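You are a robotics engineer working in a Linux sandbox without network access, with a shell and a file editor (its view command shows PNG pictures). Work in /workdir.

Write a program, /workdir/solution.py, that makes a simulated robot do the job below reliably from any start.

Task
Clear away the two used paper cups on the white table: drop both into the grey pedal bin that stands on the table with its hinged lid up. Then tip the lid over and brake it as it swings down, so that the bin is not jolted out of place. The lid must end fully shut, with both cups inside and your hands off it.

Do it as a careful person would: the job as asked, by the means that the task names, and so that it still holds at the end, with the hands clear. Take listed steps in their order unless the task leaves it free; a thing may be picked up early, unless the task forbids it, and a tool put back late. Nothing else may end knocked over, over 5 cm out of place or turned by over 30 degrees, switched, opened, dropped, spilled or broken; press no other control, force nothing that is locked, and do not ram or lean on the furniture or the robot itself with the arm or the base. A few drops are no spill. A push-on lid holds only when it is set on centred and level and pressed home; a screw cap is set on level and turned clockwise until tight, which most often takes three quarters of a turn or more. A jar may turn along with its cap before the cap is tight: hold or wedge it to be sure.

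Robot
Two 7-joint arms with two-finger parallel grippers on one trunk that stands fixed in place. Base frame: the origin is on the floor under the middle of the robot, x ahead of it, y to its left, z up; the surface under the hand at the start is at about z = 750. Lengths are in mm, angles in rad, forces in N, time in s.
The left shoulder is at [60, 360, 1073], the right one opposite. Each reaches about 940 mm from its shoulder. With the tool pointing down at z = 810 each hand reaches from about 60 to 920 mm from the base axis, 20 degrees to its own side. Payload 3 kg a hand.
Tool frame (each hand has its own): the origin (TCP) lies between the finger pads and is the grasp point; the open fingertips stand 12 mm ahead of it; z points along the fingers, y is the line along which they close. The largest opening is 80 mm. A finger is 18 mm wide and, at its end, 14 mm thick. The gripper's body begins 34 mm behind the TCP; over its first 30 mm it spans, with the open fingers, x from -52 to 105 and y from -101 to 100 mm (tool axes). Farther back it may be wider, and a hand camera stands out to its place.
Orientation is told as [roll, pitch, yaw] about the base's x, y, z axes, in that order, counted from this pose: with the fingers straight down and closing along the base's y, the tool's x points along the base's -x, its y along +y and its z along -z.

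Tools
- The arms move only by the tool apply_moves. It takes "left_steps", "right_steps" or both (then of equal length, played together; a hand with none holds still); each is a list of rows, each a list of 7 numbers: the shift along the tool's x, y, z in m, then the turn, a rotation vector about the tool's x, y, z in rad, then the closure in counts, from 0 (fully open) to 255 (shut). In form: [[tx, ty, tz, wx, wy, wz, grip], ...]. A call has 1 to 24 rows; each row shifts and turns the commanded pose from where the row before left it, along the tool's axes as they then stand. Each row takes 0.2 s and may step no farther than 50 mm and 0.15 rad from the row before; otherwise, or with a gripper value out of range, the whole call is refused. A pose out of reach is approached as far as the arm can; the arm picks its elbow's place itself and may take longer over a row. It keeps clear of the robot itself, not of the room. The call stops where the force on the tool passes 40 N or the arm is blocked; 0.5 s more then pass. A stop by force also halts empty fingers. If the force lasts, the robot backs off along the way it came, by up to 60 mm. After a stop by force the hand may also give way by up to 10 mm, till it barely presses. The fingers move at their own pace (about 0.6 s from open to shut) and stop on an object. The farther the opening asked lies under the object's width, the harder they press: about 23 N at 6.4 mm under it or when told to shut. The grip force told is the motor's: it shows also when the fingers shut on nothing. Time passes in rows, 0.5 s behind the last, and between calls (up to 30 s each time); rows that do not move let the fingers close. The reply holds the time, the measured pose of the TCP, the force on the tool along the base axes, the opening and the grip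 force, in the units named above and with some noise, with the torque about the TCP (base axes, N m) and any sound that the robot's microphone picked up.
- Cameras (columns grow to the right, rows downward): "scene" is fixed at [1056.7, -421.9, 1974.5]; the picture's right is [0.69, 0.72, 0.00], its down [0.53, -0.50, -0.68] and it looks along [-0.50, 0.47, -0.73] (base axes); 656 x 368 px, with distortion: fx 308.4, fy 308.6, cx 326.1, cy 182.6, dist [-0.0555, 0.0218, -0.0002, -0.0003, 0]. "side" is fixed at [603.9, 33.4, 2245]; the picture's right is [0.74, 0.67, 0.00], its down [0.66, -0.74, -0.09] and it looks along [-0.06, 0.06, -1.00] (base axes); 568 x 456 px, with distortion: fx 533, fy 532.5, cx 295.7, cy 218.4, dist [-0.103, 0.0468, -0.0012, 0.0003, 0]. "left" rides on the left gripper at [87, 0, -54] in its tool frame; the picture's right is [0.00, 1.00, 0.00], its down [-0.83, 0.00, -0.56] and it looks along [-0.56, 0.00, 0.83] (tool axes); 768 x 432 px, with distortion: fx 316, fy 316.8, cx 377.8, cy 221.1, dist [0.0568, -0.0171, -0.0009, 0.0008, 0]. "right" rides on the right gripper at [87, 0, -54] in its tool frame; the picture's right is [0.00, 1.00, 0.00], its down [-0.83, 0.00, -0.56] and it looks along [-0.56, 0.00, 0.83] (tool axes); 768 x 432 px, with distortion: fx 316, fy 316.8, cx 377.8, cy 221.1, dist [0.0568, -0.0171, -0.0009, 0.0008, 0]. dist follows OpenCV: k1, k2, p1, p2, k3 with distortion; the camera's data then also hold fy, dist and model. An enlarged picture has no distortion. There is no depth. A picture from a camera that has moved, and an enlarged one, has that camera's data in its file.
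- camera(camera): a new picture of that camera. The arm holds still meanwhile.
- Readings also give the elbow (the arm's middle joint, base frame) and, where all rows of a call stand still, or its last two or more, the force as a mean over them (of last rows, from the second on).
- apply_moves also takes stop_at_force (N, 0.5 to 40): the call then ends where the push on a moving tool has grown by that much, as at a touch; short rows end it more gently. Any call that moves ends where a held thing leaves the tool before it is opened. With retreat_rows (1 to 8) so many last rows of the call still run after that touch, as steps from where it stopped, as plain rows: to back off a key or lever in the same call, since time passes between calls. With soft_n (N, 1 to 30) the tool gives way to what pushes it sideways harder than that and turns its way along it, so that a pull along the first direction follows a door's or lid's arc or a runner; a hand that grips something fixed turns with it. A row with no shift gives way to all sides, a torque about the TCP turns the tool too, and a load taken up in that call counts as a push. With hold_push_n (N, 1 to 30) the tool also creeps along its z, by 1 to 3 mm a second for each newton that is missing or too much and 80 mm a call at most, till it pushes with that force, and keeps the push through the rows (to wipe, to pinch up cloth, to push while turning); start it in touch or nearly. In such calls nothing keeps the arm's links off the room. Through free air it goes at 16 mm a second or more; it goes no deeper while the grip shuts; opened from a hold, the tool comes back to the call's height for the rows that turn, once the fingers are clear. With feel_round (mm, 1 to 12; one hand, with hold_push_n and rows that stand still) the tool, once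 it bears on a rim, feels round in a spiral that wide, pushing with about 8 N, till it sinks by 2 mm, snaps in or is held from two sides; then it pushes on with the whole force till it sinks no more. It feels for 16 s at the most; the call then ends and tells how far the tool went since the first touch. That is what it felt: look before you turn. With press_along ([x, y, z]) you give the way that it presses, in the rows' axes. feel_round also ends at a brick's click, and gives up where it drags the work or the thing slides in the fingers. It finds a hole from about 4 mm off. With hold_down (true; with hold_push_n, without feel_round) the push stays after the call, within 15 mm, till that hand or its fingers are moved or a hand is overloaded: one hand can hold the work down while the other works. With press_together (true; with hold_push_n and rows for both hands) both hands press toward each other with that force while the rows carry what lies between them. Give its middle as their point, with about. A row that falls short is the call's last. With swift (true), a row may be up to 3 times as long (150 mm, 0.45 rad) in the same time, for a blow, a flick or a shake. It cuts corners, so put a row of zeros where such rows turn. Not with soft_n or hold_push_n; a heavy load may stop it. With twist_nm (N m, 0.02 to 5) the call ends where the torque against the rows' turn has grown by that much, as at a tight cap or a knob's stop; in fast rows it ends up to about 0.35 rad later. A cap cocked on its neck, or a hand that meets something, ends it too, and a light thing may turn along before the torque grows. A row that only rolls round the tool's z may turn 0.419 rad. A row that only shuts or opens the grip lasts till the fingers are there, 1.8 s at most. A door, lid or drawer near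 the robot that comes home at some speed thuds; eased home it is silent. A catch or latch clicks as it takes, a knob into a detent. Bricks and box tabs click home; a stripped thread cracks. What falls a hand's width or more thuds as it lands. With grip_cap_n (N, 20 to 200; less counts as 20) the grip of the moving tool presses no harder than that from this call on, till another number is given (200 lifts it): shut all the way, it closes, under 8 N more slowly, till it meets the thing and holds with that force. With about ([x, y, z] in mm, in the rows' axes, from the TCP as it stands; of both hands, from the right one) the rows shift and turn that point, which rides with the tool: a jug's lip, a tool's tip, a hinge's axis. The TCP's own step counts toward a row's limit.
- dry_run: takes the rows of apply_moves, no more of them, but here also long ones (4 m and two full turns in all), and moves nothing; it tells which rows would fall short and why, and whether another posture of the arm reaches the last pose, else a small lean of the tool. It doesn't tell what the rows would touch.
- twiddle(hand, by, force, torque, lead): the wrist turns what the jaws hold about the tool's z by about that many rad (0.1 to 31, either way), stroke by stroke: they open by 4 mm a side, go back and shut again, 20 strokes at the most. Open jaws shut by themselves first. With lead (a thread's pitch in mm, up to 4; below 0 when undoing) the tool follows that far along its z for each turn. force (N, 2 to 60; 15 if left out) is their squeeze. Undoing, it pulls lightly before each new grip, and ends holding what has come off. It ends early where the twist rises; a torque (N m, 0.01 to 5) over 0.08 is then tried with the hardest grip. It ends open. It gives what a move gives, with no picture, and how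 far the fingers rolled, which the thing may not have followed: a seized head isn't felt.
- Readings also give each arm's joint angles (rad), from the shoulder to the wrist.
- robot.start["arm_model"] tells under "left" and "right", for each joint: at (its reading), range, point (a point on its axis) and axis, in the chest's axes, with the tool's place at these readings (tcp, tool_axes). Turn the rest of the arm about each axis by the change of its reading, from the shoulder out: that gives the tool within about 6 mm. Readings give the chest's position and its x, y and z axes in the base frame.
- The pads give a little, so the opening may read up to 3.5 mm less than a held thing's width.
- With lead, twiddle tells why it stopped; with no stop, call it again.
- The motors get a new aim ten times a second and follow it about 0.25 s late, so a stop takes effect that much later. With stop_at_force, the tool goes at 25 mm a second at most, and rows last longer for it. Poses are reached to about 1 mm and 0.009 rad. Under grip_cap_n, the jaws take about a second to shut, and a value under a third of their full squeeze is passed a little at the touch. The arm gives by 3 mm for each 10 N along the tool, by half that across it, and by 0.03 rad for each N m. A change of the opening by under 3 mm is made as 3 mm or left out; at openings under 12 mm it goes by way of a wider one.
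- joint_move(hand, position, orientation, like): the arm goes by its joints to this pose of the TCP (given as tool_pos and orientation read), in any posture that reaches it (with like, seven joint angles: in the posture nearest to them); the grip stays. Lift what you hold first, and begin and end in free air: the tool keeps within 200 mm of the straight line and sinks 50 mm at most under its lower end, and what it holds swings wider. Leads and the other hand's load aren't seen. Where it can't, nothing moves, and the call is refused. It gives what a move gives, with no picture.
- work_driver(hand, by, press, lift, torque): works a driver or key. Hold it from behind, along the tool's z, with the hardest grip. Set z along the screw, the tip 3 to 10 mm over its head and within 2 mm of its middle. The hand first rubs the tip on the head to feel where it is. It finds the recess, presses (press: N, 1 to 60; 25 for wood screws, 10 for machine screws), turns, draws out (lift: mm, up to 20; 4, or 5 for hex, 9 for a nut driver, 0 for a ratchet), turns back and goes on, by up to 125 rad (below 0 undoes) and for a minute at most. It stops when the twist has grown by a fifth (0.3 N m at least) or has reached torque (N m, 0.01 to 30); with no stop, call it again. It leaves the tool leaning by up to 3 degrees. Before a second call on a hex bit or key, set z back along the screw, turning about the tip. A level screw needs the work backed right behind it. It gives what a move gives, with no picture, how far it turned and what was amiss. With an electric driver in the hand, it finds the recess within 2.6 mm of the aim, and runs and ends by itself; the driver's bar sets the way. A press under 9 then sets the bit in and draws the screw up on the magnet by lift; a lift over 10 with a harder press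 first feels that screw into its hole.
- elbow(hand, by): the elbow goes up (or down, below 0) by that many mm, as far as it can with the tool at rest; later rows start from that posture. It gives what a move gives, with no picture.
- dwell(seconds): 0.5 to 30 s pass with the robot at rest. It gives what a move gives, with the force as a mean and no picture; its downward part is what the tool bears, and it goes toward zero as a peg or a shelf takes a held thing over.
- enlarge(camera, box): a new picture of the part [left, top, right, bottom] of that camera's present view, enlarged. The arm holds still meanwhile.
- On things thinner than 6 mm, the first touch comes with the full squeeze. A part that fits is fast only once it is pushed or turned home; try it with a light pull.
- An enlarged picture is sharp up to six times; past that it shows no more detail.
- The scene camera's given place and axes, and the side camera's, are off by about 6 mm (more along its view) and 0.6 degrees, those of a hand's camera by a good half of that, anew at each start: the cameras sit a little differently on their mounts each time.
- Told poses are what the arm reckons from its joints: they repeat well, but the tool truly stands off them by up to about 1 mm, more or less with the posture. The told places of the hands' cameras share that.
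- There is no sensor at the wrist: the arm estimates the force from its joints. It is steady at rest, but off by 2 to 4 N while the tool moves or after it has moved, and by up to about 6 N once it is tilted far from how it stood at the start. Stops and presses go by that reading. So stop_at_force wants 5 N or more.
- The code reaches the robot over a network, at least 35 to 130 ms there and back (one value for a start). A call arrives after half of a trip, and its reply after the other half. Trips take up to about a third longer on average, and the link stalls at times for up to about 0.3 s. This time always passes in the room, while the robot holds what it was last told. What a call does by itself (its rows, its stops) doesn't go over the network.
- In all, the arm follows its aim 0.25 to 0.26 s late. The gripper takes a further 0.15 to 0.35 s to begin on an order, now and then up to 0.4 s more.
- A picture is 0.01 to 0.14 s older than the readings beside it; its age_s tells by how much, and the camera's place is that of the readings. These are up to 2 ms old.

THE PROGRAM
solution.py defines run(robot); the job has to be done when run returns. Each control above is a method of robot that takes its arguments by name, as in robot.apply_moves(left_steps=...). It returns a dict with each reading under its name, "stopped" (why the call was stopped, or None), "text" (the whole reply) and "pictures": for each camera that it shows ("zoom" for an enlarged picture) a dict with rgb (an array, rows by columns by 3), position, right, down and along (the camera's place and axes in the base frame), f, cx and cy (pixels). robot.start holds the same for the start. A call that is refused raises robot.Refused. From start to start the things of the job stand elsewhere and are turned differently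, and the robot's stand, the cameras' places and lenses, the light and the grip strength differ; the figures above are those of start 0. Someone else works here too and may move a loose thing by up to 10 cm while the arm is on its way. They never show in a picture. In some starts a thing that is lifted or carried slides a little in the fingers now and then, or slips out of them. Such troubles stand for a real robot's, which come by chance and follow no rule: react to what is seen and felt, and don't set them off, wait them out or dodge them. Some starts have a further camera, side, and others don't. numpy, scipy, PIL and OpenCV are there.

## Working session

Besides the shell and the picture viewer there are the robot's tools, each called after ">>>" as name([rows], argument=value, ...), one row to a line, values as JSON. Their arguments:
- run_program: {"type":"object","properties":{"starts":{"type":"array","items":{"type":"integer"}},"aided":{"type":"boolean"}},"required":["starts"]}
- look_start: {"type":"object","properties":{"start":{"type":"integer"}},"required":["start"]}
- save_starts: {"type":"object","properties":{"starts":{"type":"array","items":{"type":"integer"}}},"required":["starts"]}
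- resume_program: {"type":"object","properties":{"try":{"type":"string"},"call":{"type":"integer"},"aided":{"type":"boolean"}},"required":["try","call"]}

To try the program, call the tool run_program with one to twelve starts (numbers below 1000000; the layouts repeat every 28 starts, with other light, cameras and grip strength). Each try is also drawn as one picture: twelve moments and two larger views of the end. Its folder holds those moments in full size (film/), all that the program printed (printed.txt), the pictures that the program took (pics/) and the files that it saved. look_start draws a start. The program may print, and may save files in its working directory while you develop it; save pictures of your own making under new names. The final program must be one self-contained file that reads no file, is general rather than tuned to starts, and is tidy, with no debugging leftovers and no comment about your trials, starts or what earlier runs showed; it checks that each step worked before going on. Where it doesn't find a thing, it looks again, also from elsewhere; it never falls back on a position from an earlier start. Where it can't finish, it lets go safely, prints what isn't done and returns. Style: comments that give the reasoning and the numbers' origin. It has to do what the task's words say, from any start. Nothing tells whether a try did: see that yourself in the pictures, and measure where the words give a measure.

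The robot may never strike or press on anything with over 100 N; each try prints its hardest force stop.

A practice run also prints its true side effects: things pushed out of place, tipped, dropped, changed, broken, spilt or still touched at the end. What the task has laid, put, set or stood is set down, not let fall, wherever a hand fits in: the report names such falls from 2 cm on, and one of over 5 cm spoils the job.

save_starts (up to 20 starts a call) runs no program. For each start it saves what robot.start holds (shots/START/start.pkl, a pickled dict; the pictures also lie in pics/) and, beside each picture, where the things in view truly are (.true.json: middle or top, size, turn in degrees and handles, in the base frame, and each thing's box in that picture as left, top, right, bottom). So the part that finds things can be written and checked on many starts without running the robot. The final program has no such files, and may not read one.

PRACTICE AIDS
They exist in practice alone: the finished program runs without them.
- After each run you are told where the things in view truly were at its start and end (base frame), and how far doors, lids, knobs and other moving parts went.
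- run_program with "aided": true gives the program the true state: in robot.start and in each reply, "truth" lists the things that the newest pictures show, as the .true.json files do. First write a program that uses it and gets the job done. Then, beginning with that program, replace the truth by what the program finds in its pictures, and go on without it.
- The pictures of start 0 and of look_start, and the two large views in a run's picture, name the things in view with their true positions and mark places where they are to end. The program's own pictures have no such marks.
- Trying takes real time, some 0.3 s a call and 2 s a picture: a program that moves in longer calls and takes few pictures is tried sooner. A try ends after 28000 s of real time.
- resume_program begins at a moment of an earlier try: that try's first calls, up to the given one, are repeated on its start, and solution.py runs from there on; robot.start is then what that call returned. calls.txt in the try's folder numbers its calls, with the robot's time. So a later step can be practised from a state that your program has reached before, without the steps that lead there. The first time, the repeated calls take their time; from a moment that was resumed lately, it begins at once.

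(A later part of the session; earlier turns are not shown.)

```bash
cd /workdir && cat src/d_move.py src/e_job.py
```

```text
# ---------------------------------------------------------------------------- moving

class Hands:
    """The robot's controls, with the room's model kept up to date."""

    def __init__(self, robot, room):
        self.robot, self.room = robot, room
        self.readings, self.thuds = {}, 0
        self.note(robot.start)

    def note(self, reply):
        self.readings.update(reply)
        self.thuds += "thud" in str(reply.get("heard"))
        for hand in HANDS:
            self.room.joints[hand] = np.array(self.readings[f"{hand}_joint angles"])
        return reply

    def pose(self, hand):
        tool = Rotation.from_euler("xyz", self.readings[f"{hand}_orientation"]).as_matrix()
        return np.array(self.readings[f"{hand}_tool_pos"]), tool @ TOOL_DOWN

    def gap(self, hand):
        return self.readings[f"{hand}_finger_gap"]

    def call(self, control, **arguments):
        try:
            reply = self.note(getattr(self.robot, control)(**arguments))
        except self.robot.Refused as refusal:
            raise Trouble(f"{control} was refused: {refusal}") from None
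        if reply["stopped"]:
            raise Trouble(f"{control} was stopped: {reply['stopped']}")

    def travel(self, hand, way):
        """Goes by the joints, in legs so short that the arm has no other way to choose."""
        arm, last = self.room.arms[hand], self.room.joints[hand]
        for stop in way:
            length = norm(np.diff(arm.pose(np.linspace(last, stop, 10))[0], axis=0)).sum()
            legs = 1 + int(max(norm(stop - last) / 1.2, length / 300))
            for q in np.linspace(last, stop, legs + 1)[1:]:
                position, tool = arm.pose(q)
                angles = Rotation.from_matrix(tool @ TOOL_DOWN).as_euler("xyz")
                self.call("joint_move", hand=hand, position=position.tolist(),
                          orientation=angles.tolist(), like=q.tolist())
            last = stop

    def begin(self, plans, preferred=None):
        """Goes to the first posture of the best plan to which there is a way.

        preferred: tells the poses that the way should keep to, if it can.
        """
        for allowed in (preferred, None) if preferred else (None,):
            for plan in plans[:18:3]:
                way = self.room.route(plan.hand, plan.posture, self.gap(plan.hand), allowed)
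                if way is not None:
                    self.room.tried.append((plan.hand, plan.posture))
                    self.travel(plan.hand, way)
                    return plan
        self.room.tried += [(plan.hand, plan.posture) for plan in plans[:18:6]]
        raise Trouble("the arm has no clear way there")

    def rows(self, hand, positions, tools, gaps, speed):
        """Rows through the poses, at this many mm a second and at most 0.5 rad a second."""
        here, facing = self.pose(hand)
        rows = []
        for position, tool, gap in zip(positions, tools, gaps):
            shift = position - here
            rotation = Rotation.from_matrix(facing.T @ tool).as_rotvec()
            count = 1 + int(max(norm(shift) / (0.2 * speed), norm(rotation) / 0.1))
            closure = int(round(255 * (1 - gap / FULL_GAP)))
            for _ in range(count):
                rows.append([*(facing.T @ shift / count / 1000).tolist(),
                             *(rotation / count).tolist(), closure])
                facing = facing @ Rotation.from_rotvec(rotation / count).as_matrix()
            here = position
        return rows

    def lead(self, hand, positions, tools, gaps, speed, **options):
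        """Leads the tool in straight lines through the poses."""
        first = 0
        while first < len(positions):
            # Each call starts from the measured pose, so that errors do not add up.
            for end in range(len(positions), first, -1):
                rows = self.rows(hand, positions[first:end], tools[first:end], gaps[first:end],
                                 speed)
                if len(rows) <= 24:
                    break
            for i in range(0, len(rows), 24):
                self.call("apply_moves", **{f"{hand}_steps": rows[i:i + 24]}, **options)
            if norm(self.pose(hand)[0] - positions[end - 1]) > 6:
                raise Trouble("the arm fell short")
            first = end

    def play(self, plan, steps, speed, gap=None, **options):
        """Leads the tool through these steps of a plan."""
        steps = list(steps)
        self.lead(plan.hand, plan.positions[steps], plan.tools[steps],
                  plan.gaps[steps] if gap is None else [gap] * len(steps), speed, **options)

    def grip(self, hand, gap):
        """The rows that stand still cover the gripper's delay of up to 0.75 s."""
        row = [0, 0, 0, 0, 0, 0, int(round(255 * (1 - gap / FULL_GAP)))]
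        self.call("apply_moves", **{f"{hand}_steps": [row] * 4})




# ---------------------------------------------------------------------------- looking

class Eyes:
    """The cameras. What they show goes into the room's model."""

    # A finger as its own camera sees it: how far out from the pad, z, and a radius.
    FINGER = ((6, 4, 14), (8, -8, 14), (13, -20, 15), (20, -32, 17))
    BIN_SEEN = 0.55  # edges are found to about 0.7 on the bin, and to about 0.3 by chance
    CUP_SEEN, CUP_SURE = 0.6, 0.8  # cups score 0.65 to 0.9, other things mostly under 0.6

    def __init__(self, robot, hands):
        self.robot, self.hands, self.room = robot, hands, hands.room
        self.cameras = list(robot.start["pictures"])
        self.mounts = {}  # each camera's error on its mount
        self.bin_views = []  # all that have shown the bin where it now stands
        self.table = None
        self.doubted = []  # cups that a close look did not bear out

    def view(self, camera, picture):
        blockers = [Room.FRAME]
        for hand, arm in self.room.arms.items():
            gap, (position, tool) = self.hands.gap(hand), self.hands.pose(hand)
            spheres = np.c_[arm.spheres(self.room.joints[hand], gap), arm.radii]
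            if hand == camera:
                spheres = np.vstack([spheres[:arm.link_count - 2]] + [
                    [*(position + tool @ [0, side * (gap / 2 + out), z]), radius]
                    for side in (-1, 1) for out, z, radius in self.FINGER])
            blockers.append(spheres)
            if self.room.loads[hand] is not None:
                blockers.append([*(position + tool @ self.room.loads[hand]), CUP_BOUND + 5])
        view = View(camera, picture, np.vstack(blockers))
        view.remount(self.mounts.get(camera, np.zeros(6)))
        return view

    def look(self, *cameras):
        return [self.view(camera, self.robot.camera(camera=camera)["pictures"][camera])
                for camera in cameras or self.cameras]

    def enlarge(self, view, point):
        """A sharper view of 130 mm round the point; the camera must not have moved since."""
        centre, half = view.project(point), max(130 / view.pixel_size(point), 32)
        box_ = np.concatenate([centre - half, centre + half]).clip(0, np.tile(view.size, 2))
        reply = self.robot.enlarge(camera=view.camera, box=[int(edge) for edge in box_])
        return self.view(view.camera, reply["pictures"]["zoom"])

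    def bin_stands(self, bin_, views):
        """Whether the views show the bin at this place."""
        now, _, seen = fit_bin(bin_, views, self.mounts, tuple(BIN_PARTS), (10, 7, 5))
        # A few views alone place it to about 8 mm and 2 degrees at the worst.
        return (seen > self.BIN_SEEN and norm(now.foot - bin_.foot) < 12
                and abs(now.heading - bin_.heading) < 0.06)

    def follow_bin(self, views):
        """Brings the bin's place up to date. Returns whether it stood where it was thought to."""
        if self.room.bin is not None and self.bin_stands(self.room.bin, views):
            self.bin_views = self.bin_views[-24:] + views
            self.room.bin, self.mounts, _ = fit_bin(self.room.bin, self.bin_views, self.mounts,
                                                    tuple(BIN_PARTS), (7, 5, 4, 4))
            return True
        now, mounts, seen = find_bin(views, self.mounts)
        if seen < self.BIN_SEEN:
            raise Trouble("the open bin was not seen")
        self.room.bin, self.mounts, self.bin_views = now, mounts, list(views)
        return False

    def survey(self, wanted, earlier=()):
        """Finds the bin, the cups and the other things. Returns the views.

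        Doubtful spots are enlarged until so many cups are found. earlier: views from other
        places, taken just before.
        """
        views = self.look()
        self.follow_bin(views)
        bin_, every = self.room.bin, views + list(earlier)
        if self.table is None:
            self.table = find_table(every, bin_)
        cups = []
        for cup in find_cups(every, bin_, self.table)[:wanted + 3]:
            if cup.score < self.CUP_SURE:
                if len(cups) >= wanted or cup.score < 0.45:
                    break
                nearest = sorted((view for view in views if view.sees(cup.middle, bin_)),
                                 key=lambda view: view.pixel_size(cup.middle))
                sharp = [self.enlarge(view, cup.middle) for view in nearest[:2]]
                cup = fit_any_cup(sharp or every, cup.x, cup.y, bin_, self.table, 25.0)
            # Each close look that found no cup at the place speaks against one.
            if cup.score - 0.05 * sum(cup.away(c) < 25 for c in self.doubted) > self.CUP_SEEN:
                cups.append(cup)
        self.room.cups = cups
        self.room.clutter = map_clutter(every, bin_, cups, self.table)
        return every

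    def watch(self, hand, cup):
        """The cup as the hand's camera sees it from close by."""
        seen = fit_any_cup(self.look(hand), cup.x, cup.y, self.room.bin, self.table, 25.0, 2.0)
        if seen.score < 0.55 or seen.stance != cup.stance or seen.away(cup) > 24:
            self.doubted.append(cup)
            raise Trouble("the cup is no longer as it was seen")
        return seen


# ---------------------------------------------------------------------------- the job

class Job:
    CUPS = 2
    # Either arm's posture of rest: drawn back, with the hand 170 mm above the raised lid's top
    # and its camera overlooking the table.
    PARKED = np.array([-0.2, -0.5, 0.0, 1.2, 0.0, 2.35, -0.55])
    # The force reading is off by up to 4 N in motion; twice that is a touch.
    TOUCH = 8.0

    def __init__(self, robot):
        self.room = Room(robot.start)
        self.hands = Hands(robot, self.room)
        self.eyes = Eyes(robot, self.hands)
        self.first_views = [self.eyes.view(*item) for item in robot.start["pictures"].items()]
        self.inside = 0  # cups that were let go in the bin's mouth and heard to land
        self.unsure = 0  # cups that left the fingers over it in any other way

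    def work(self):
        try:
            self.eyes.follow_bin(self.first_views)
        except Trouble:
            pass  # the survey looks again, from the postures of rest
        self.attempt(self.clear_cups, 16)
        self.attempt(self.shut_lid, 6)

    def attempt(self, step, most):
        """Each attempt begins with the hands at rest, and with a fresh look."""
        self.room.tried.clear()
        for _ in range(most):
            try:
                self.park()
                return step()
            except Trouble as trouble:
                print(f"Setback: {trouble}.")
        raise GiveUp("there were too many setbacks")

    def park(self):
        for hand in HANDS:
            if norm(self.room.joints[hand] - self.PARKED) > 0.2:
                self.back_off(hand)
                way = self.room.route(hand, self.PARKED, self.hands.gap(hand))
                if way is None:
                    raise Trouble("the arm has no clear way back")
                self.hands.travel(hand, way)
            if self.hands.gap(hand) < FULL_GAP - 5 and self.room.loads[hand] is None:
                self.hands.grip(hand, FULL_GAP)

    def back_off(self, hand):
        """Takes a hand that is low or close to something 70 mm away from it, in a straight line."""
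        q, gap = self.room.joints[hand], self.hands.gap(hand)
        position, tool = self.hands.pose(hand)
        if self.room.clearance(hand, q, gap) > 20 and position[2] > TABLE_Z + 140:
            return
        home = unit(self.room.arms[hand].shoulder - position)
        ways = unit([-tool[:, 2], UP, UP - tool[:, 2], UP + home, home - tool[:, 2]])
        positions = position + np.array([0, 23, 46, 70])[:, None, None] * ways
        path = self.room.arms[hand].follow(np.tile(q, (len(ways), 1)), positions, [tool] * 4)
        # Straight back is the way that the fingers came in, so it gets 10 mm in its favour.
        best = np.argmax(self.room.clearance(hand, path, gap).mean(0) + [10, 0, 0, 0, 0])
        self.hands.lead(hand, positions[-1:, best], [tool],
                        [gap if self.room.loads[hand] is None else 0.0], 60)

    # ------------------------------------------------------------------------ the cups

    def clear_cups(self):
        """Goes on until a survey finds the table clear, with both cups accounted for."""
        for _ in range(2 * self.CUPS + 1):
            earlier, self.first_views = self.first_views, []
            views = self.eyes.survey(self.CUPS - self.inside, earlier)
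            self.inside = max(min(self.inside, self.CUPS - len(self.room.cups)), 0)
            choice = self.inside < self.CUPS and (self.choose() or self.search(views))
            if not choice:
                return
            cup, plans, relay = choice
            self.carry(self.pick(cup, plans), cup, relay)
            self.park()
        raise Trouble("the table is not yet clear")

    def search(self, views):
        """Looks from elsewhere until there is a cup to take; returns None if none is left.

        It looks closer at cups that seem hemmed in, then wherever the table has been seen worst.
        """
        bin_, points = self.room.bin, plane(30.0, TABLE_Z + CUP_HEIGHT / 2)
        reach = np.min([norm(points - arm.shoulder) for arm in self.room.arms.values()], 0)
        points = points[(on_table(self.eyes.table, points) > 30) & (reach < 1100)
                        & (bin_.body_distance(points) > CUP_RIM_RADIUS)]
        targets = [cup.middle for cup in self.room.cups]
        looked, extra = np.zeros(len(points)), []
        for _ in range(2 if self.inside + max(self.unsure, len(targets)) >= self.CUPS else 6):
            sharpness = sum(view.sees(points, bin_, 40.0) / view.pixel_size(points)
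                            for view in views)
            target = targets.pop() if targets else points[np.argmin(sharpness + 100 * looked)]
            looked += norm(points - target) < 150
            eyes = target + np.vstack([ring(out, up, 8) for out in (100, 300) for up in (400, 600)])
            extra += self.look_from(eyes[[not bin_.hides(target, e, 40.0) for e in eyes]], target)
            views = self.eyes.survey(self.CUPS - self.inside, extra)
            choice = self.choose()
            if choice:
                return choice
        if self.inside + self.unsure < self.CUPS or any(
                cup.score > Eyes.CUP_SURE for cup in self.room.cups):
            raise GiveUp("a cup is out of reach" if self.room.cups else "a cup is not to be seen")
        self.inside = self.CUPS  # it fell over the mouth, and is not on the table
        return None

    def look_from(self, eyes, target):
        """A hand's view of the target from one of these places, if any can be reached."""
        plans = sorted((plan for hand in HANDS for plan in plan_views(self.room, hand, eyes, target)),
                       key=lambda plan: plan.cost)
        if not plans:
            return []
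        views = self.eyes.look(self.hands.begin(plans).hand)
        self.park()
        return views

    def choose(self):
        """The easiest cup, ways for one hand to take it, and whether the other has to drop it."""
        options, drops = [], {}
        for hand, cup in itertools.product(HANDS, self.room.cups):
            plans = []
            picks = plan_picks(self.room, hand, cup)[:40]
            for plan in picks:
                load = load_after(plan, cup)
                key = hand, round(load[1] / 30)
                if key not in drops:
                    drops[key] = plan_drops(self.room, hand, load)
                plans += [replace(plan, cost=plan.cost + drop.cost) for drop in drops[key][:1]]
            if picks:
                options.append((cup, sorted(plans, key=lambda p: p.cost) or picks, not plans))
        for cup, plans, relay in sorted(options, key=lambda o: (o[2], o[1][0].cost)):
            hand, load = plans[0].hand, load_after(plans[0], cup)
            if not relay or (plan_drops(self.room, HANDS[hand == "left"], load)
                             and plan_relay(self.room, hand, cup, load, self.eyes.table)):
                return cup, plans, relay
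        return None

    def pick(self, cup, plans):
        """Takes hold of the cup. Returns the plan as it was carried out."""
        hand, gap = plans[0].hand, plans[0].gaps[0]
        self.hands.grip(hand, gap)
        plan = self.hands.begin(plans)
        # The aim is set anew from above, and once more just before the fingers pass the rim.
        for steps in ((0, 1, 2), (2, 3, 4)):
            seen = self.eyes.watch(hand, cup)
            plan = plan.shifted(cup.middle, seen.middle, seen.heading - cup.heading)
            self.room.cups[self.room.cups.index(cup)] = cup = seen
            rest = slice(steps[0], None)
            path = self.room.arms[hand].follow(self.room.joints[hand], plan.positions[rest],
                                               plan.tools[rest])
            if close_clearance(self.room, hand, cup, gap, path).min() < 0:
                raise Trouble("there is no room for the hand at the cup")
            self.hands.play(plan, steps, 50, stop_at_force=self.TOUCH)
        self.hands.grip(hand, 0.0)
        if not self.holds(hand):
            self.hands.grip(hand, gap)
            raise Trouble("the fingers missed the cup")
        self.room.cups.remove(cup)
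        self.room.loads[hand] = load_after(plan, cup)
        self.room.tried.clear()
        return plan

    def holds(self, hand):
        """The wall with its rolled rim keeps the jaws about 4 mm apart; empty, they read 0."""
        return self.hands.gap(hand) > 1.2

    def carry(self, pick, cup, relay):
        """Lifts the cup and drops it into the bin, or else sets it down."""
        hand, gap = pick.hand, pick.gaps[0]
        for attempt in range(7):
            try:
                if attempt == 0:
                    self.hands.play(pick, (3, 2, 1, 0), 80, 0.0)
                else:
                    self.back_off(hand)
                if attempt < 4 and not relay:
                    return self.drop(hand, gap)
                plans = plan_relay(self.room, hand, cup, self.room.loads[hand], self.eyes.table)
                return self.set_down(plans if plans and attempt < 5 else [pick])
            except Trouble as trouble:
                self.hands.grip(hand, 0.0)
                if not self.holds(hand):
                    self.room.loads[hand] = None
                    off_axis = norm((self.hands.pose(hand)[0] - self.room.bin.foot)[:2])
                    # The hand goes on for up to 100 mm after the cup has left it.
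                    self.unsure += int(off_axis < BIN_RADIUS + 100)
                    raise Trouble("the cup slipped out of the fingers") from None
                print(f"Setback: {trouble}.")
        raise GiveUp(f"the {hand} hand can neither drop its cup nor set it down")

    def bring(self, plans):
        """Takes a held cup to where one of the plans begins."""
        def careful(position, tool):
            # As one carries any cup: not upside down, and over the table.
            over = on_table(self.eyes.table, position + tool @ self.room.loads[plans[0].hand])
            return (tool[..., 2, 2] < -0.2) & (over > 10)

        return self.hands.begin(plans, careful)

    def set_down(self, plans):
        plan = self.bring(plans)
        try:
            self.hands.play(plan, (1, 2, 3, 4), 50, 0.0, stop_at_force=self.TOUCH)
        except Trouble:
            # A cup that has slid in the fingers meets the table up to 20 mm early.
            if self.hands.pose(plan.hand)[0][2] > plan.positions[-1, 2] + 20:
                raise
        self.hands.grip(plan.hand, plan.gaps[-1])
        self.room.loads[plan.hand] = None
        self.room.tried.clear()

    def drop(self, hand, gap):
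        bin_ = self.room.bin
        plan = self.bring(plan_drops(self.room, hand, self.room.loads[hand]))
        if not self.eyes.follow_bin(self.eyes.look()):
            raise Trouble("the bin stands elsewhere now")
        plan = plan.shifted(bin_.foot, self.room.bin.foot, 0.0)
        self.hands.play(plan, (1, 2), 50, stop_at_force=self.TOUCH)
        if not self.holds(hand):
            raise Trouble("the fingers are empty")
        # A cup left hanging on a finger shows when the jaws shut again.
        thuds = self.hands.thuds
        for opening in (gap, (gap + FULL_GAP) / 2, FULL_GAP):
            self.hands.grip(hand, opening)
            self.hands.grip(hand, 0.0)
            if not self.holds(hand):
                break
        else:
            raise Trouble("the cup clings to the fingers")
        self.room.loads[hand] = None
        self.room.tried.clear()
        if self.hands.thuds > thuds:
            self.inside += 1
        else:
            self.unsure += 1

    # ------------------------------------------------------------------------ the lid

    def shut_lid(self):
        """Goes on until the lid is seen shut, with the hands at rest."""
        for _ in range(2):
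            views = self.eyes.look()
            angle = lid_angle(self.room.bin, views)
            if angle < np.radians(3) and self.eyes.bin_stands(replace(self.room.bin, lid=0), views):
                return
            # Short of upright it can only have stuck; nearer, it lies against its stop.
            self.room.bin = replace(self.room.bin, lid=angle if 0.05 < angle < 1.4 else LID_OPEN)
            self.eyes.follow_bin(views)
            self.swing()
            self.park()
        raise Trouble("the lid is not seen to be shut")

    def swing(self):
        """Takes the lid's edge between the fingers, tips it over, and bears it down."""
        bin_ = self.room.bin
        # Ending on the tab is the gentler way, and comes first unless three tries have failed.
        for on_tab in (True, False) if len(self.room.tried) < 3 else (False, True):
            plans = [plan for hand in HANDS for plan in plan_swings(self.room, hand, on_tab)]
            if plans:
                break
        else:
            raise GiveUp("the lid is out of reach")
        plan = self.hands.begin(sorted(plans, key=lambda plan: plan.cost))
        if not self.eyes.follow_bin(self.eyes.look()):
            raise Trouble("the bin stands elsewhere now")
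        plan = plan.shifted(bin_.foot, self.room.bin.foot, self.room.bin.heading - bin_.heading)
        end = SWING_IN + SWING_ROUND
        try:
            self.hands.play(plan, range(SWING_IN), 50, FULL_GAP, stop_at_force=self.TOUCH)
            self.hands.grip(plan.hand, plan.gaps[SWING_IN - 1])
            # A third of the way down, the lid has to have come along.
            self.hands.play(plan, range(SWING_IN, SWING_IN + 8), 50)
            if lid_angle(self.room.bin, self.eyes.look()) > 0.85 * bin_.lid:
                raise Trouble("the fingers missed the lid")
            # It lands at a tenth of a radian a second at most; falling freely it would have 11.
            self.hands.play(plan, range(SWING_IN + 8, end - 5), 70)
            self.hands.play(plan, range(end - 5, end - 2), 30)
            self.hands.play(plan, range(end - 2, end), 10)
        except Trouble:
            # The lid may be lying on the finger: it is taken back up rather than let fall.
            at = np.argmin(norm(plan.positions[:end] - self.hands.pose(plan.hand)[0]))
            if at < end - 1:
                self.hands.play(plan, range(max(at - 1, 0), -1, -1), 50)
                raise
        self.room.bin = replace(self.room.bin, lid=0.0)
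        self.hands.play(plan, range(end, end + SWING_OUT), 40)


def run(robot):
    job = Job(robot)
    try:
        job.work()
    except GiveUp as reason:
        print(f"Not done: {job.CUPS - job.inside} cup(s) not in the bin, lid not shut; {reason}.")
        try:
            job.park()
        except Trouble as trouble:
            print(f"The hands stay where they are: {trouble}.")
```

```bash
cd /workdir && cat src/c_see.py; cat dev/tail5.py dev/tail6.py dev/sum.sh
```

```text
# ---------------------------------------------------------------------------- pictures

class View:
    """A picture with its camera, and with the robot's own parts that stood in its way."""

    def __init__(self, camera, picture, blockers):
        self.camera = camera
        self.told = (np.array(picture["position"], float),
                     np.array([picture[name] for name in ("right", "down", "along")], float))
        self.eye, self.axes = self.told
        self.focal = np.array([picture["f"], picture.get("fy", picture["f"])])
        self.centre = np.array([picture["cx"], picture["cy"]])
        self.lens = np.array(picture.get("dist", np.zeros(5)), float)
        rgb = np.asarray(picture["rgb"], np.float32)
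        self.size = np.array(rgb.shape[1::-1])
        # In logarithms, the light's strength and colour are mere offsets. The constant keeps
        # the grain in the blacks from growing.
        red, green, blue = np.moveaxis(np.log(rgb / np.percentile(rgb.mean(2), 90) + 0.06), -1, 0)
        self.grey = (red + green + blue) / 3
        # Colours are told as light, warmth and greenness.
        self.colour = np.stack([self.grey, red - blue, green - (red + blue) / 2], -1)

        # How far each fourth pixel sees before it meets one of the blocking spheres.
        rows, columns = np.mgrid[:self.size[1] + 4:4, :self.size[0] + 4:4]
        rays = self.rays(np.stack([columns, rows], -1)).astype(np.float32)
        self.depth = np.full(rows.shape, np.inf, np.float32)
        for *centre, radius in blockers:
            to = centre - self.eye
            along = rays @ to
            met = (along > 0) & (to @ to - along ** 2 < radius ** 2)
            self.depth[met] = np.minimum(self.depth[met], norm(to))

    def remount(self, error):
        """Allows for the camera's shift and turn on its mount, given in its own axes."""
        eye, axes = self.told
        self.eye = eye + error[:3] @ axes
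        self.axes = Rotation.from_rotvec(error[3:]).as_matrix().T @ axes

    def rays(self, pixels):
        matrix = np.array([[self.focal[0], 0, self.centre[0]], [0, self.focal[1], self.centre[1]],
                           [0, 0, 1]])
        flat = cv2.undistortPoints(pixels.reshape(-1, 1, 2).astype(float), matrix, self.lens)
        return unit(flat.reshape(pixels.shape) @ self.axes[:2] + self.axes[2])

    def project(self, points):
        """Pixels; far outside the picture for what lies beside or behind the camera."""
        local = (points - self.eye) @ self.axes.T
        x, y = np.moveaxis(local[..., :2] / np.maximum(local[..., 2:], 1e-3), -1, 0).clip(-9, 9)
        k1, k2, p1, p2, _ = self.lens
        square = np.minimum(x * x + y * y, 2.5)  # the lens's formula holds no farther out
        gain = 1 + k1 * square + k2 * square ** 2
        return self.centre + self.focal * np.stack(
            [x * gain + 2 * p1 * x * y + p2 * (square + 2 * x * x),
             y * gain + 2 * p2 * x * y + p1 * (square + 2 * y * y)], -1)

    def sees(self, points, bin_=None, margin=12.0):
        """Whether the points are in the picture, and hidden by neither robot nor bin."""
        pixels = self.project(points)
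        inside = ((pixels >= 1) & (pixels <= self.size - 2)).all(-1)
        column, row = np.moveaxis((pixels.clip(0, self.size - 1) / 4 + 0.5).astype(int), -1, 0)
        seen = inside & (norm(points - self.eye) < self.depth[row, column])
        return seen if bin_ is None else seen & ~bin_.hides(points, self.eye, margin)

    def ground(self, points):
        """Where the lines of sight through the points meet the table's plane."""
        rays = points - self.eye
        return self.eye + times((self.eye[2] - TABLE_Z) / np.maximum(-rays[..., 2], 1), rays)

    def pixel_size(self, points):
        """The mm that a pixel covers there."""
        return np.maximum((points - self.eye) @ self.axes[2], 1) / self.focal[0]


def sample(image, pixels):
    if image.ndim == 3:
        return np.stack([sample(plane, pixels) for plane in np.moveaxis(image, -1, 0)], -1)
    return ndimage.map_coordinates(image, np.moveaxis(pixels[..., ::-1], -1, 0), order=1,
                                   mode="nearest")


# ---------------------------------------------------------------------------- seeing the bin

def box(*sides):
    return np.stack(grid(*sides), -1).astype(float)


# The bin's convex parts as clouds of points: the lid's in its own frame, the others from the
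# bin's foot with x toward the pedal.
BIN_PARTS = {
    "mouth": ring(BIN_MOUTH_RADIUS, 344),
    "collar": np.vstack([ring(BIN_RADIUS, 337), ring(BIN_RADIUS, 344)]),
    "body": np.vstack([ring(121, 15), ring(121, 335)]),
    "base": np.vstack([ring(124.5, 0), ring(124.5, 14)]),
    "pedal": box(*PEDAL),
    "disc": np.vstack([ring(LID_RADIUS, LID_UNDERSIDE)] + [
        ring(LID_RADIUS * np.cos(a), LID_EDGE_TOP + LID_DOME * np.sin(a))
        for a in (0, 0.5, 0.9, 1.25)]) + [HINGE_BACK, 0, 0],
    "tab": box((240, TAB_END), (-TAB_HALF_WIDTH, TAB_HALF_WIDTH), (TAB_UNDERSIDE, TAB_TOP))}
ROUND_PARTS, LID_PARTS = ("mouth", "collar", "body", "base"), ("disc", "tab")


def outline(cloud, eye):
    """Points about 14 mm apart round a convex cloud's outline, and the way out of it."""
    middle = cloud.mean(0)
    local = (cloud - eye) @ tool_axes(middle - eye, [0.1, 0.2, 0.3])
    flat = local[:, :2] / np.maximum(local[:, 2:], 1)
    corners = cloud[cv2.convexHull(flat.astype(np.float32), returnPoints=False)[:, 0]]
    sides = np.roll(corners, -1, 0) - corners
    ends = np.cumsum(norm(sides))
    way = np.arange(7, ends[-1], 14)
    i = np.searchsorted(ends, way)
    points = corners[i] + times(1 - (ends[i] - way) / norm(sides[i]), sides[i])
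    outward = unit(np.cross(sides[i], points - eye))
    return points, times(np.sign(dot(outward, points - middle)), outward)


def bin_edges(bin_, view, parts):
    """The edges that the view should show: points, ways out, and the names of their parts."""
    outlines = []
    for part in parts:
        cloud = BIN_PARTS[part]
        outlines.append(outline(bin_.on_lid(cloud) if part in LID_PARTS
                                else bin_.foot + cloud @ turn(UP, bin_.heading).T, view.eye))
    points, outward = (np.vstack(column) for column in zip(*outlines))
    part = np.repeat(parts, [len(o[0]) for o in outlines])
    seen = view.sees(points) & np.where(part == "mouth", ~bin_.lid_hides(points, view.eye, 5.0),
                                        ~bin_.hides(points + 4 * outward, view.eye, -4.0))
    # Where one part's outline runs into another part, there is no edge.
    height = points[:, 2] - TABLE_Z
    seen &= (part != "body") | ((height > 25) & (height < 325))
    seen &= (part != "tab") | (norm(points - bin_.on_lid([HINGE_BACK, 0, 0])) > LID_RADIUS + 6)
    return points[seen], outward[seen], part[seen]


def find_edges(view, points, outward, part, reach):
    """How far out from each point (mm) the picture has an edge, and how clear it is (0 to 1)."""
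    pixel = view.pixel_size(points)
    step = np.maximum(0.5 * pixel, reach / 14)
    offsets = step[:, None] * np.arange(-18, 19)
    along = times(1.5 * pixel, unit(np.cross(outward, points - view.eye)))
    line = points[:, None] + offsets[..., None] * outward[:, None]
    profile = sum(sample(view.grey, view.project(line + s * along[:, None])) for s in (-1, 0, 1))
    rise = ndimage.gaussian_filter1d(profile, 1.2, axis=1, order=1) * 2
    # The grey parts may be lighter or darker than what is behind them; the black ones are darker.
    rise = np.where(np.isin(part, ("body", "disc"))[:, None], np.abs(rise), rise)
    left, middle, right = rise[:, :-2], rise[:, 1:-1], rise[:, 2:]
    offsets = offsets[:, 1:-1] + step[:, None] * (right - left) / np.maximum(
        4 * middle - 2 * (left + right), 1e-6)
    clear = np.tanh(middle / 0.35) * ((middle > left) & (middle >= right) & (middle > 0.04))
    nearness = np.exp(-0.5 * (offsets / np.maximum(reach, pixel)[:, None]) ** 2)
    best = np.arange(len(points)), np.argmax(clear * nearness, 1)
    return np.where(clear[best] > 0, offsets[best], 0), (clear * nearness)[best]


def fit_bin(bin_, views, mounts, parts, reaches):
    """Moves the bin, and the cameras on their mounts, until the edges agree.

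    Returns the bin, the cameras' errors, and how well the edges were found (0 to 1).
    """
    cameras = sorted({view.camera for view in views})
    # The errors to expect: 6 mm and 0.6 degrees in all, a good half of that at the hands.
    spread = np.concatenate([[100, 100, 1]] + [
        np.array([4, 4, 7, 0.007, 0.007, 0.007]) * (0.55 if camera in HANDS else 1)
        for camera in cameras])
    errors = np.array([mounts.get(camera, np.zeros(6)) for camera in cameras])
    for reach in reaches:
        rows, gaps, weights, clears = [], [], [], []
        for view in views:
            k = cameras.index(view.camera)
            view.remount(errors[k])
            points, outward, part = bin_edges(bin_, view, parts)
            gap, clear = find_edges(view, points, outward, part, reach)
            row = np.zeros((len(points), len(spread)))
            row[:, :2] = outward[:, :2]
            row[:, 2] = np.cross(points - bin_.foot, outward)[:, 2]
            row[:, 3 + 6 * k:9 + 6 * k] = -np.c_[
                outward @ view.axes.T, np.cross(points - view.eye, outward) @ view.axes.T]
            rows.append(row)
            gaps.append(gap)
            clears.append(clear)
            # Neighbouring points err alike, so each counts as if it were off by 1.5 px and 2 mm.
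            weights.append(clear / ((1.5 * view.pixel_size(points)) ** 2 + 4))
        rows, gaps, weights, clears = map(np.concatenate, (rows, gaps, weights, clears))
        prior = np.concatenate([np.zeros(3), -errors.ravel()]) / spread ** 2
        change = np.zeros(len(spread))
        for _ in range(4):
            trust = weights / (1 + (2 * (gaps - rows @ change) / reach) ** 2) ** 2
            change = np.linalg.solve(rows.T * trust @ rows + np.diag(spread ** -2.0),
                                     rows.T @ (trust * gaps) + prior)
        bin_ = replace(bin_, x=bin_.x + change[0], y=bin_.y + change[1],
                       heading=bin_.heading + change[2])
        errors = errors + change[3:].reshape(-1, 6)
    return bin_, {**mounts, **dict(zip(cameras, errors))}, clears.sum() / max(len(clears), 60)


def edge_score(bin_, views, parts, reach):
    """The sum of the edges' clearness, less what chance gives in a cluttered room."""
    return sum((find_edges(view, *bin_edges(bin_, view, parts), reach)[1] - 0.25).sum()
               for view in views)


def find_bin(views, mounts):
    """Searches the whole room for the open bin. Returns what fit_bin does."""
    # The mouth is black (a tenth of white at most), and only at the bin's height do the views
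    # agree on where that black disc is.
    points = plane(12.0, BIN_TOP)
    radius = 12.0 * np.hypot(*np.ogrid[-14:15, -14:15])
    disc, border = radius < BIN_MOUTH_RADIUS - 5, (radius > BIN_RADIUS + 10) & (radius < 170)
    kernel = disc / disc.sum() - border / border.sum()
    votes = 0
    for view in views:
        black = np.clip((np.log(0.3) - sample(view.grey, view.project(points))) / 0.4, 0, 1)
        votes = votes + cv2.filter2D(black * view.sees(points), -1, kernel).clip(0)
    x, y, _ = points[np.unravel_index(np.argmax(votes), votes.shape)]
    # Without its lid, which is yet to be found, the bin is alike all round.
    bin_, mounts, _ = fit_bin(Bin(x, y, 0.0, -np.pi / 2), views, mounts, ROUND_PARTS, (20, 12, 8))
    bin_ = max((Bin(bin_.x, bin_.y, heading) for heading in around(72)),
               key=lambda b: edge_score(b, views, ("pedal", *LID_PARTS), 8.0))
    return fit_bin(bin_, views, mounts, tuple(BIN_PARTS), (10, 7, 5, 4, 4))


def lid_angle(bin_, views):
    """A shut lid has much the collar's outline, so the edges that it would hide count too."""
    parts = ("mouth", "collar", *LID_PARTS)
    return max(np.linspace(0, LID_OPEN, 48),
               key=lambda angle: edge_score(replace(bin_, lid=angle), views, parts, 5.0))


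# ---------------------------------------------------------------------------- seeing the table

def bare_table(view, bin_):
    """Which pixels look like the bare table: as pale as the top round the bin, and smooth."""
    points = bin_.foot + np.vstack([ring(radius, 0) for radius in range(180, 700, 60)])
    colours = sample(view.colour, view.project(points[view.sees(points, bin_)]))
    if len(colours) < 20:
        colours = view.colour.reshape(-1, 3)
    pale = colours[colours[:, 0] >= np.percentile(colours[:, 0], 85) - 0.2]
    light, warm, green = np.moveaxis(
        cv2.GaussianBlur(view.colour, (0, 0), 1.0) - np.median(pale, 0), -1, 0)
    rough = np.hypot(*np.gradient(light))
    # Shadows take up to a third of the light, and fade in over several pixels.
    return (light > -0.45) & (np.hypot(warm, 2 * green) < 0.16) & (rough < 0.05)


def find_table(views, bin_):
    """The outline of the top on which the bin stands."""
    points = plane(Room.CELL, TABLE_Z)
    seen = np.array([view.sees(points, bin_) for view in views])
    bare = np.array([sample(bare_table(view, bin_) * 1.0, view.project(points)) for view in views])
    # Walls and cupboards are pale too, but the other views see floor where they seem to be.
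    top = ndimage.binary_opening((bare * seen).sum(0) > np.maximum(0.6 * seen.sum(0), 1.5),
                                 iterations=2)
    labels, _ = ndimage.label(top | (norm(points - bin_.foot) < 2 * BIN_RADIUS) & ~(
        ((1 - bare) * seen).sum(0) > 1.5))
    top &= labels == labels.flat[np.argmin(norm(points - bin_.foot))]
    corners = np.vstack([points[top], bin_.foot + ring(BIN_RADIUS, 0)])[:, :2]
    return cv2.boxPoints(cv2.minAreaRect(corners.astype(np.float32))).astype(float)


def map_clutter(views, bin_, cups, table):
    """The distance from each cell of the room's grid to the other things on the table.

    A cell is free if any view sees the bare table through it. What remains is somewhat larger
    than the things themselves, which errs on the safe side.
    """
    cells = Room.CORNER + Room.CELL * np.moveaxis(np.indices(Room.CELLS), 0, -1)
    over = on_table(table, cells) > 0
    points = cells[over]
    free, count, sights = np.zeros(len(points), bool), 0, 0
    for view in views:
        rays, ground = unit(points - view.eye), view.ground(points)
        counts = view.sees(ground, bin_, 25.0) & (on_table(table, ground) > 15)
        for cup in cups:
            counts &= norm(np.cross(rays, cup.middle - view.eye)) > 70
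        # Things are grown by two pixels, for the cameras' errors and to close glass outlines.
        bare = ndimage.binary_erosion(bare_table(view, bin_), iterations=2, border_value=1)
        free |= counts & (sample(bare * 1.0, view.project(points)) > 0.5)
        count, sights = count + counts, sights + times(counts, rays)
    maybe, sure = np.zeros((2, *Room.CELLS), bool)
    maybe[over] = ~free & (count > 0)
    sure[over] = ~free & (norm(sights) < np.cos(np.radians(17)) * count)
    # Where lines of sight cross well, close to a footprint, a cell is sure, and so is what bears
    # it, glass or not. Elsewhere, only what stands straight up from the table is taken.
    sure &= ndimage.binary_dilation(maybe[..., 0], iterations=3)[..., None]
    taken = np.logical_or.accumulate(sure[..., ::-1], 2)[..., ::-1] | maybe & (
        np.logical_and.accumulate(ndimage.binary_dilation(maybe, np.ones((3, 3, 1))), 2))
    taken[0, 0, 0] = True  # so that there is always something to measure from
    return Room.CELL * ndimage.distance_transform_edt(~taken)


# ---------------------------------------------------------------------------- seeing the cups

def paint_cup(cup, eye, rays):
    """The colours that the rays would see, against the table's, and which of them meet the cup.

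    The numbers are read from close pictures: white card, a brown sleeve from 15 to 65 mm with
    a dark stripe, and shade that deepens toward the table and toward the cup's floor.
    """
    slope = np.tan(CUP_TAPER)
    foot = CUP_FOOT_RADIUS / slope  # from the tip of the wall's cone
    start = eye - cup.middle + (CUP_HEIGHT / 2 + foot) * cup.axis
    rise, height = rays @ cup.axis, start @ cup.axis
    a, b, c = (product - (1 + slope ** 2) * axial for product, axial in (
        (1, rise ** 2), (rays @ start, rise * height), (start @ start, height ** 2)))
    root = np.sqrt(np.maximum(b * b - a * c, 0))
    with np.errstate(all="ignore"):
        far = np.stack([(-b - root) / a, (-b + root) / a, (foot - height) / rise])
        up = height + far * rise - foot  # on the outside, the inside and the floor
        met = (up > 0) & (up < CUP_HEIGHT) & (root > 0)
        met[2] = a * far[2] ** 2 + 2 * b * far[2] + c < 0
    face = np.argmin(np.where(met, far, np.inf), 0)
    far, up = (np.take_along_axis(np.where(met, v, 0), face[None], 0)[0] for v in (far, up))
    inside = (face == 1) | (face == 2) & (rise < 0)
    band = np.digitize(np.abs(up - 40), (7.5, 25))
    shade = -0.55 * np.exp(-(eye[2] + far * rays[..., 2] - TABLE_Z).clip(0) / 35)
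    light = np.where(inside, np.interp(up, (0, 20, 45, 80), (-1.15, -0.7, -0.3, 0.05)),
                     np.choose(band, (-0.72, -0.37, 0.05)) + shade)
    warm = np.where(inside, 0.1, np.choose(band, (0.15, 0.55, 0.07)))
    return np.stack([light, warm, 0 * warm], -1) * met.any(0)[..., None], met.any(0)


def match_cups(view, cups, bin_, table, reach, step):
    """How well the view fits each cup, and how much of it shows, at each shift along x and y.

    The cups stand at one place. The picture is laid out on the level plane through their middle.
    """
    shifts, middle = int(reach / step), cups[0].middle
    slant = np.abs(middle - view.eye)[:2] / max(view.eye[2] - middle[2], 1)
    half = ((70 + 50 * slant.clip(0, 3)) / step).astype(int) + shifts
    x, y = np.mgrid[-half[0]:half[0] + 1, -half[1]:half[1] + 1] * step
    points = middle + np.stack([x, y, 0 * x], -1)
    seen, ground = view.sees(points, bin_), view.ground(points)
    if seen.mean() < 0.05:
        return np.zeros((len(cups), 2, 2 * shifts + 1, 2 * shifts + 1))
    backed = (on_table(table, ground) > 8) & view.sees(ground, bin_)
    picture = cv2.GaussianBlur(sample(view.colour, view.project(points)), (0, 0), 0.7)
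    if (seen & backed).any():
        # What is greener, bluer or darker than any part of a cup is some other thing.
        light, warm, green = np.moveaxis(picture - np.median(picture[seen & backed], 0), -1, 0)
        backed &= ~ndimage.binary_dilation((np.abs(green) > 0.12) | (warm < -0.3) | (light < -1.2))
    seen = np.stack([seen & backed, seen & ~backed], -1).astype(np.float32)
    # Colour counts more than light, which shadows upset.
    weights = np.float32([1, 1.5, 3])
    picture *= weights
    rays = unit(points - view.eye)[shifts:-shifts, shifts:-shifts]
    blur = np.hypot(0.7, 0.8 * view.pixel_size(middle) / step)
    results = []
    for cup in cups:
        model, met = paint_cup(cup, view.eye, rays)
        model = cv2.GaussianBlur(model.astype(np.float32), (0, 0), blur) * weights
        # The cup's surroundings count too, but only where they are the table's top.
        near = np.stack([ndimage.distance_transform_edt(~met) * step < 20,
                         ndimage.binary_erosion(met)], -1).astype(np.float32)

        def total(of_picture, of_model):
            return cv2.matchTemplate(seen * of_picture, near * of_model, cv2.TM_CCORR)

        # Twice the covariance over the sum of the variances: 1 for the same shape and contrast.
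        count = total(1, 1) + 1e-3
        together = 0
        spread = (total(dot(picture, picture)[..., None], 1)
                  + total(1, dot(model, model)[..., None]) + 0.002 * count)
        for p, m in zip(np.split(picture, 3, -1), np.split(model, 3, -1)):
            sum_p, sum_m = total(p, 1), total(1, m)
            together += total(p, m) - sum_p * sum_m / count
            spread -= (sum_p ** 2 + sum_m ** 2) / count
        results.append([2 * together / np.maximum(spread, 0.002 * count),
                        np.clip(3 * count / near[..., 0].sum() - 0.8, 0, 1)])
    return np.array(results)


def fit_cup(views, cups, bin_, table, reach, step=4.0):
    """The one of these cups that fits the views best when moved by up to reach."""
    fits, shares = np.moveaxis([match_cups(view, cups, bin_, table, reach, step)
                                for view in views], 2, 0)
    scores = (fits * shares).sum(0) / np.maximum(shares.sum(0), 1)
    # A cup is upright unless it has fallen: the other stances have to fit clearly better.
    scores -= np.array([0.05 * (cup.stance != "upright") for cup in cups])[:, None, None]
    best = np.unravel_index(np.argmax(scores), scores.shape)
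    cup, (dx, dy) = cups[best[0]], (np.array(best[1:]) - int(reach / step)) * step
    return replace(cup, x=cup.x + dx, y=cup.y + dy, score=float(scores[best]))


def fit_any_cup(views, x, y, bin_, table, reach, step=4.0):
    """The best cup near a place, in whatever stance."""
    cups = [Cup(x, y), Cup(x, y, "upturned")] + [Cup(x, y, "lying", h) for h in around(12)]
    cup = fit_cup(views, cups, bin_, table, reach, 5.0)
    turns = np.radians(np.arange(-16, 17, 4)) if cup.stance == "lying" else [0]
    return fit_cup(views, [replace(cup, heading=cup.heading + t) for t in turns], bin_, table,
                   12.0, step)


def find_cups(views, bin_, table):
    """What looks most like a cup on the table, best first."""
    # Spots of a cup's size that are darker or browner than their surroundings are tried.
    points = plane(8.0, TABLE_Z + CUP_HEIGHT / 2)
    spots, count = 0, 0
    for view in views:
        seen = view.sees(points, bin_) & (on_table(table, view.ground(points)) > 0)
        light, warm, _ = np.moveaxis(sample(view.colour, view.project(points)), -1, 0)
        near, wide = (ndimage.gaussian_filter((warm - light) * seen, s)
                      / (ndimage.gaussian_filter(1.0 * seen, s) + 1e-6) for s in (2.5, 7))
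        spots, count = spots + (near - wide).clip(0, 0.3) * seen, count + seen
    spots = ndimage.gaussian_filter(spots / np.maximum(count, 1.5), 1.5)
    peaks = (spots == ndimage.maximum_filter(spots, 9)) & (spots > 0.04)
    peaks &= bin_.body_distance(points) > 0
    found = []
    for cup in sorted((fit_any_cup(views, x, y, bin_, table, 35.0) for x, y, _ in points[peaks]),
                      key=lambda c: -c.score):
        # A cup can be neither in another's place nor in the pedal's, which is a like dark spot.
        if (all(cup.away(other) > 2 * CUP_FOOT_RADIUS for other in found)
                and bin_.body_distance(cup.middle) > 20):
            found.append(cup)
    return found


import builtins, pickle, time, traceback
_out=open('out.txt','w'); _T={}; _clock=[0]
def print(*a,**k): builtins.print(f'[{_clock[0]:.0f}]',*a,file=_out,flush=True)
def _truth(r):
    if r.get('truth'):
        for t in r['truth']:
            if 'lid' in t['name']: _T['lid']=t
            if t['name']=='bin': _T['bin']=t
        _T['cups']=[t for t in r['truth'] if t['name']=='paper cup']
def _wrap(cls,name,after):
    f=getattr(cls,name)
    def g(self,*a,**k):
        t=time.process_time(); r=f(self,*a,**k); after(self,r,a,time.process_time()-t); return r
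    setattr(cls,name,g)
def _cup(c):
    d=min([np.hypot(c.x-t['centre'][0],c.y-t['centre'][1]) for t in _T.get('cups',[])] or [-1])
    return f'{c.stance[:3]}({c.x:.0f},{c.y:.0f}) s{c.score:.2f} e{d:.0f}'
def _bin(self,r,a,dt):
    b=self.room.bin; s=''
    if 'lid' in _T:
        l=_T['lid']; f=unit([-l['axis'][1],l['axis'][0],0]); d=b.hinge-l['pivot']
        s=f'err front {d@f:.1f} side {d@np.cross(UP,f):.1f} head {np.degrees(angle_about(UP,f,b.front)):.1f}'
    print('bin',r,s)
_wrap(Eyes,'follow_bin',_bin)
_wrap(Eyes,'survey',lambda s,r,a,dt:print('survey',a[0],[_cup(c) for c in s.room.cups],f'{dt:.0f}s'))
_wrap(Job,'choose',lambda s,r,a,dt:print('choose none') if not r else print('choose',_cup(r[0]),r[1][0].hand,'RELAY'*r[2],f'cost {r[1][0].cost:.1f} lean {np.degrees(np.arccos(-r[1][0].tools[0][2,2])):.0f} {dt:.0f}s'))
_wrap(Hands,'begin',lambda s,r,a,dt:print('  at',r.hand,r.positions[0].round(),f'cost {r.cost:.1f} lean {np.degrees(np.arccos(-r.tools[0][2,2])):.0f} {dt:.0f}s'))
_fac,_la,_fb=fit_any_cup,lid_angle,fit_bin
def fit_any_cup(views,*a):
    c=_fac(views,*a)
    if a[4]==25.: print('  fit',len(views),_cup(c))
    return c
def lid_angle(*a):
    r=_la(*a); print('lid',round(np.degrees(r)),'true',_T.get('lid',{}).get('now')); return r
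def fit_bin(*a):
    r=_fb(*a)
    if a[4]==(10,7,5): print(f'  fresh q{r[2]:.2f} d{norm(r[0].foot-a[0].foot):.1f} h{np.degrees(r[0].heading-a[0].heading):.1f}')
    return r
class _Robot:
    def __init__(s,r): s.r=r; s.start=r.start; s.Refused=r.Refused; s.log=[]; _truth(r.start)
    def __getattr__(s,n):
        def f(**k):
            try: r=getattr(s.r,n)(**k)
            except s.r.Refused as e: print('REFUSED',n,e,k if n=='joint_move' else ''); raise
            _truth(r); _clock[0]=r.get('clock',_clock[0])
            if r.get('heard') or r.get('stopped'): print('   ',n,r.get('heard'),r.get('stopped'),[r[h+'_tool_pos'] for h in HANDS])
            s.log.append((n,k,r)); return r
        return f
_run=run
def run(robot):
    R=_Robot(robot); t=time.time()
    try: _run(R)
    except Exception: print(traceback.format_exc())
    print('end',f'{time.time()-t:.0f}s real, {time.process_time():.0f} cpu'); pickle.dump((robot.start,R.log),open('log.pkl','wb'))


import builtins, pickle, time, traceback
_out=open('out.txt','w'); _T={}; _clock=[0]
def print(*a,**k): builtins.print(f'[{_clock[0]:.0f}]',*a,file=_out,flush=True)
def _truth(r):
    if r.get('truth'):
        for t in r['truth']:
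            if 'lid' in t['name']: _T['lid']=t
            if t['name']=='bin': _T['bin']=t
        _T['cups']=[t for t in r['truth'] if t['name']=='paper cup']
def _wrap(cls,name,after):
    f=getattr(cls,name)
    def g(self,*a,**k):
        t=time.process_time(); r=f(self,*a,**k); after(self,r,a,time.process_time()-t); return r
    setattr(cls,name,g)
def _cup(c):
    d=min([np.hypot(c.x-t['centre'][0],c.y-t['centre'][1]) for t in _T.get('cups',[])] or [-1])
    return f'{c.stance[:3]}({c.x:.0f},{c.y:.0f}) s{c.score:.2f} e{d:.0f}'
def _bin(self,r,a,dt):
    b=self.room.bin; s=''
    if 'lid' in _T:
        l=_T['lid']; f=unit([-l['axis'][1],l['axis'][0],0]); d=b.hinge-l['pivot']
        s=f'err front {d@f:.1f} side {d@np.cross(UP,f):.1f} head {np.degrees(angle_about(UP,f,b.front)):.1f}'
    print('bin',r,s)
_wrap(Eyes,'follow_bin',_bin)
_wrap(Eyes,'survey',lambda s,r,a,dt:print('survey',a[0],[_cup(c) for c in s.room.cups],f'{dt:.0f}s'))
_wrap(Job,'choose',lambda s,r,a,dt:print('choose none') if not r else print('choose',_cup(r[0]),r[1][0].hand,'RELAY'*r[2],f'cost {r[1][0].cost:.1f} lean {np.degrees(np.arccos(-r[1][0].tools[0][2,2])):.0f} {dt:.0f}s'))
_wrap(Hands,'begin',lambda s,r,a,dt:print('  at',r.hand,r.positions[0].round(),f'cost {r.cost:.1f} lean {np.degrees(np.arccos(-r.tools[0][2,2])):.0f} {dt:.0f}s'))
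_fac,_la,_fb=fit_any_cup,lid_angle,fit_bin
def fit_any_cup(views,*a):
    c=_fac(views,*a)
    if a[4]==25.: print('  fit',len(views),_cup(c))
    return c
def lid_angle(*a):
    r=_la(*a); print('lid',round(np.degrees(r)),'true',_T.get('lid',{}).get('now')); return r
def fit_bin(*a):
    r=_fb(*a)
    if a[4]==(10,7,5): print(f'  fresh q{r[2]:.2f} d{norm(r[0].foot-a[0].foot):.1f} h{np.degrees(r[0].heading-a[0].heading):.1f}')
    return r
class _Robot:
    def __init__(s,r): s.r=r; s.start=r.start; s.Refused=r.Refused; s.log=[]; _truth(r.start)
    def __getattr__(s,n):
        def f(**k):
            try: r=getattr(s.r,n)(**k)
            except s.r.Refused as e: print('REFUSED',n,e,k if n=='joint_move' else ''); raise
            _truth(r); _clock[0]=r.get('clock',_clock[0])
            if r.get('heard') or r.get('stopped'): print('   ',n,r.get('heard'),r.get('stopped'),[r[h+'_tool_pos'] for h in HANDS])
            s.log.append((n,k,r)); return r
        return f
_run=run
def run(robot):
    R=_Robot(robot); t=time.time()
    try: _run(R)
    except Exception: print(traceback.format_exc())
    print('end',f'{time.time()-t:.0f}s real, {time.process_time():.0f} cpu'); pickle.dump((robot.start,R.log),open('log.pkl','wb'))

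Job.clear_cups=lambda s:s.eyes.survey(2,s.first_views)
_ps=plan_swings
def plan_swings(room,hand,on_tab): return [] if on_tab else _ps(room,hand,False)
_play=Hands.play
def _p(self,plan,steps,speed,gap=None,**o):
    steps=list(steps); end=SWING_IN+SWING_ROUND
    if len(plan.positions)>20 and steps[0]>=end-5 and steps[-1]<end:
        l=_T['lid']; f=unit([-l['axis'][1],l['axis'][0],0]); c=np.array(l['pivot'])+125*f
        for s in steps:
            for t in ((1,) if s<25 else (1/3,2/3,1)):
                self.lead(plan.hand,[plan.positions[s-1]*(1-t)+t*plan.positions[s]],[plan.tools[s]],[plan.gaps[s]],speed)
                p,T=self.pose(plan.hand); g=self.gap(plan.hand); up=T[:,1]*np.sign(T[2,1]); tip=p+12*T[:,2]-g/2*up
                out=(tip-l['pivot'])@f; a=np.radians(_T['lid']['now'])
                print(f'  s{s} lid {_T["lid"]["now"]} under {out*np.tan(a)-2.5:.1f} tipz {tip[2]-HINGE_Z:.1f} r {norm((tip-c)[:2]):.1f} out {out:.0f} gap {g} lean {np.degrees(np.arcsin(-T[2,2])):.0f}',self.readings[plan.hand+'_wrist_force'],_T['lid']['pivot'])
    else: _play(self,plan,steps,speed,gap,**o)
Hands.play=_p
#!/bin/bash
for d in /workdir/runs/$1_start*; do echo -n "== ${d##*_}: "; grep -i "setback\|refus\|not done\|trace\|error\|stay\|lid\|thud\|stop\|left the\|end " $d/out.txt | sed 's/\[\[.*//; s/  */ /g; s/apply_moves //; s/ None//; s/true/t/; s/Setback: //' | cut -c1-130 | tr '\n' ';'; echo; done
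```

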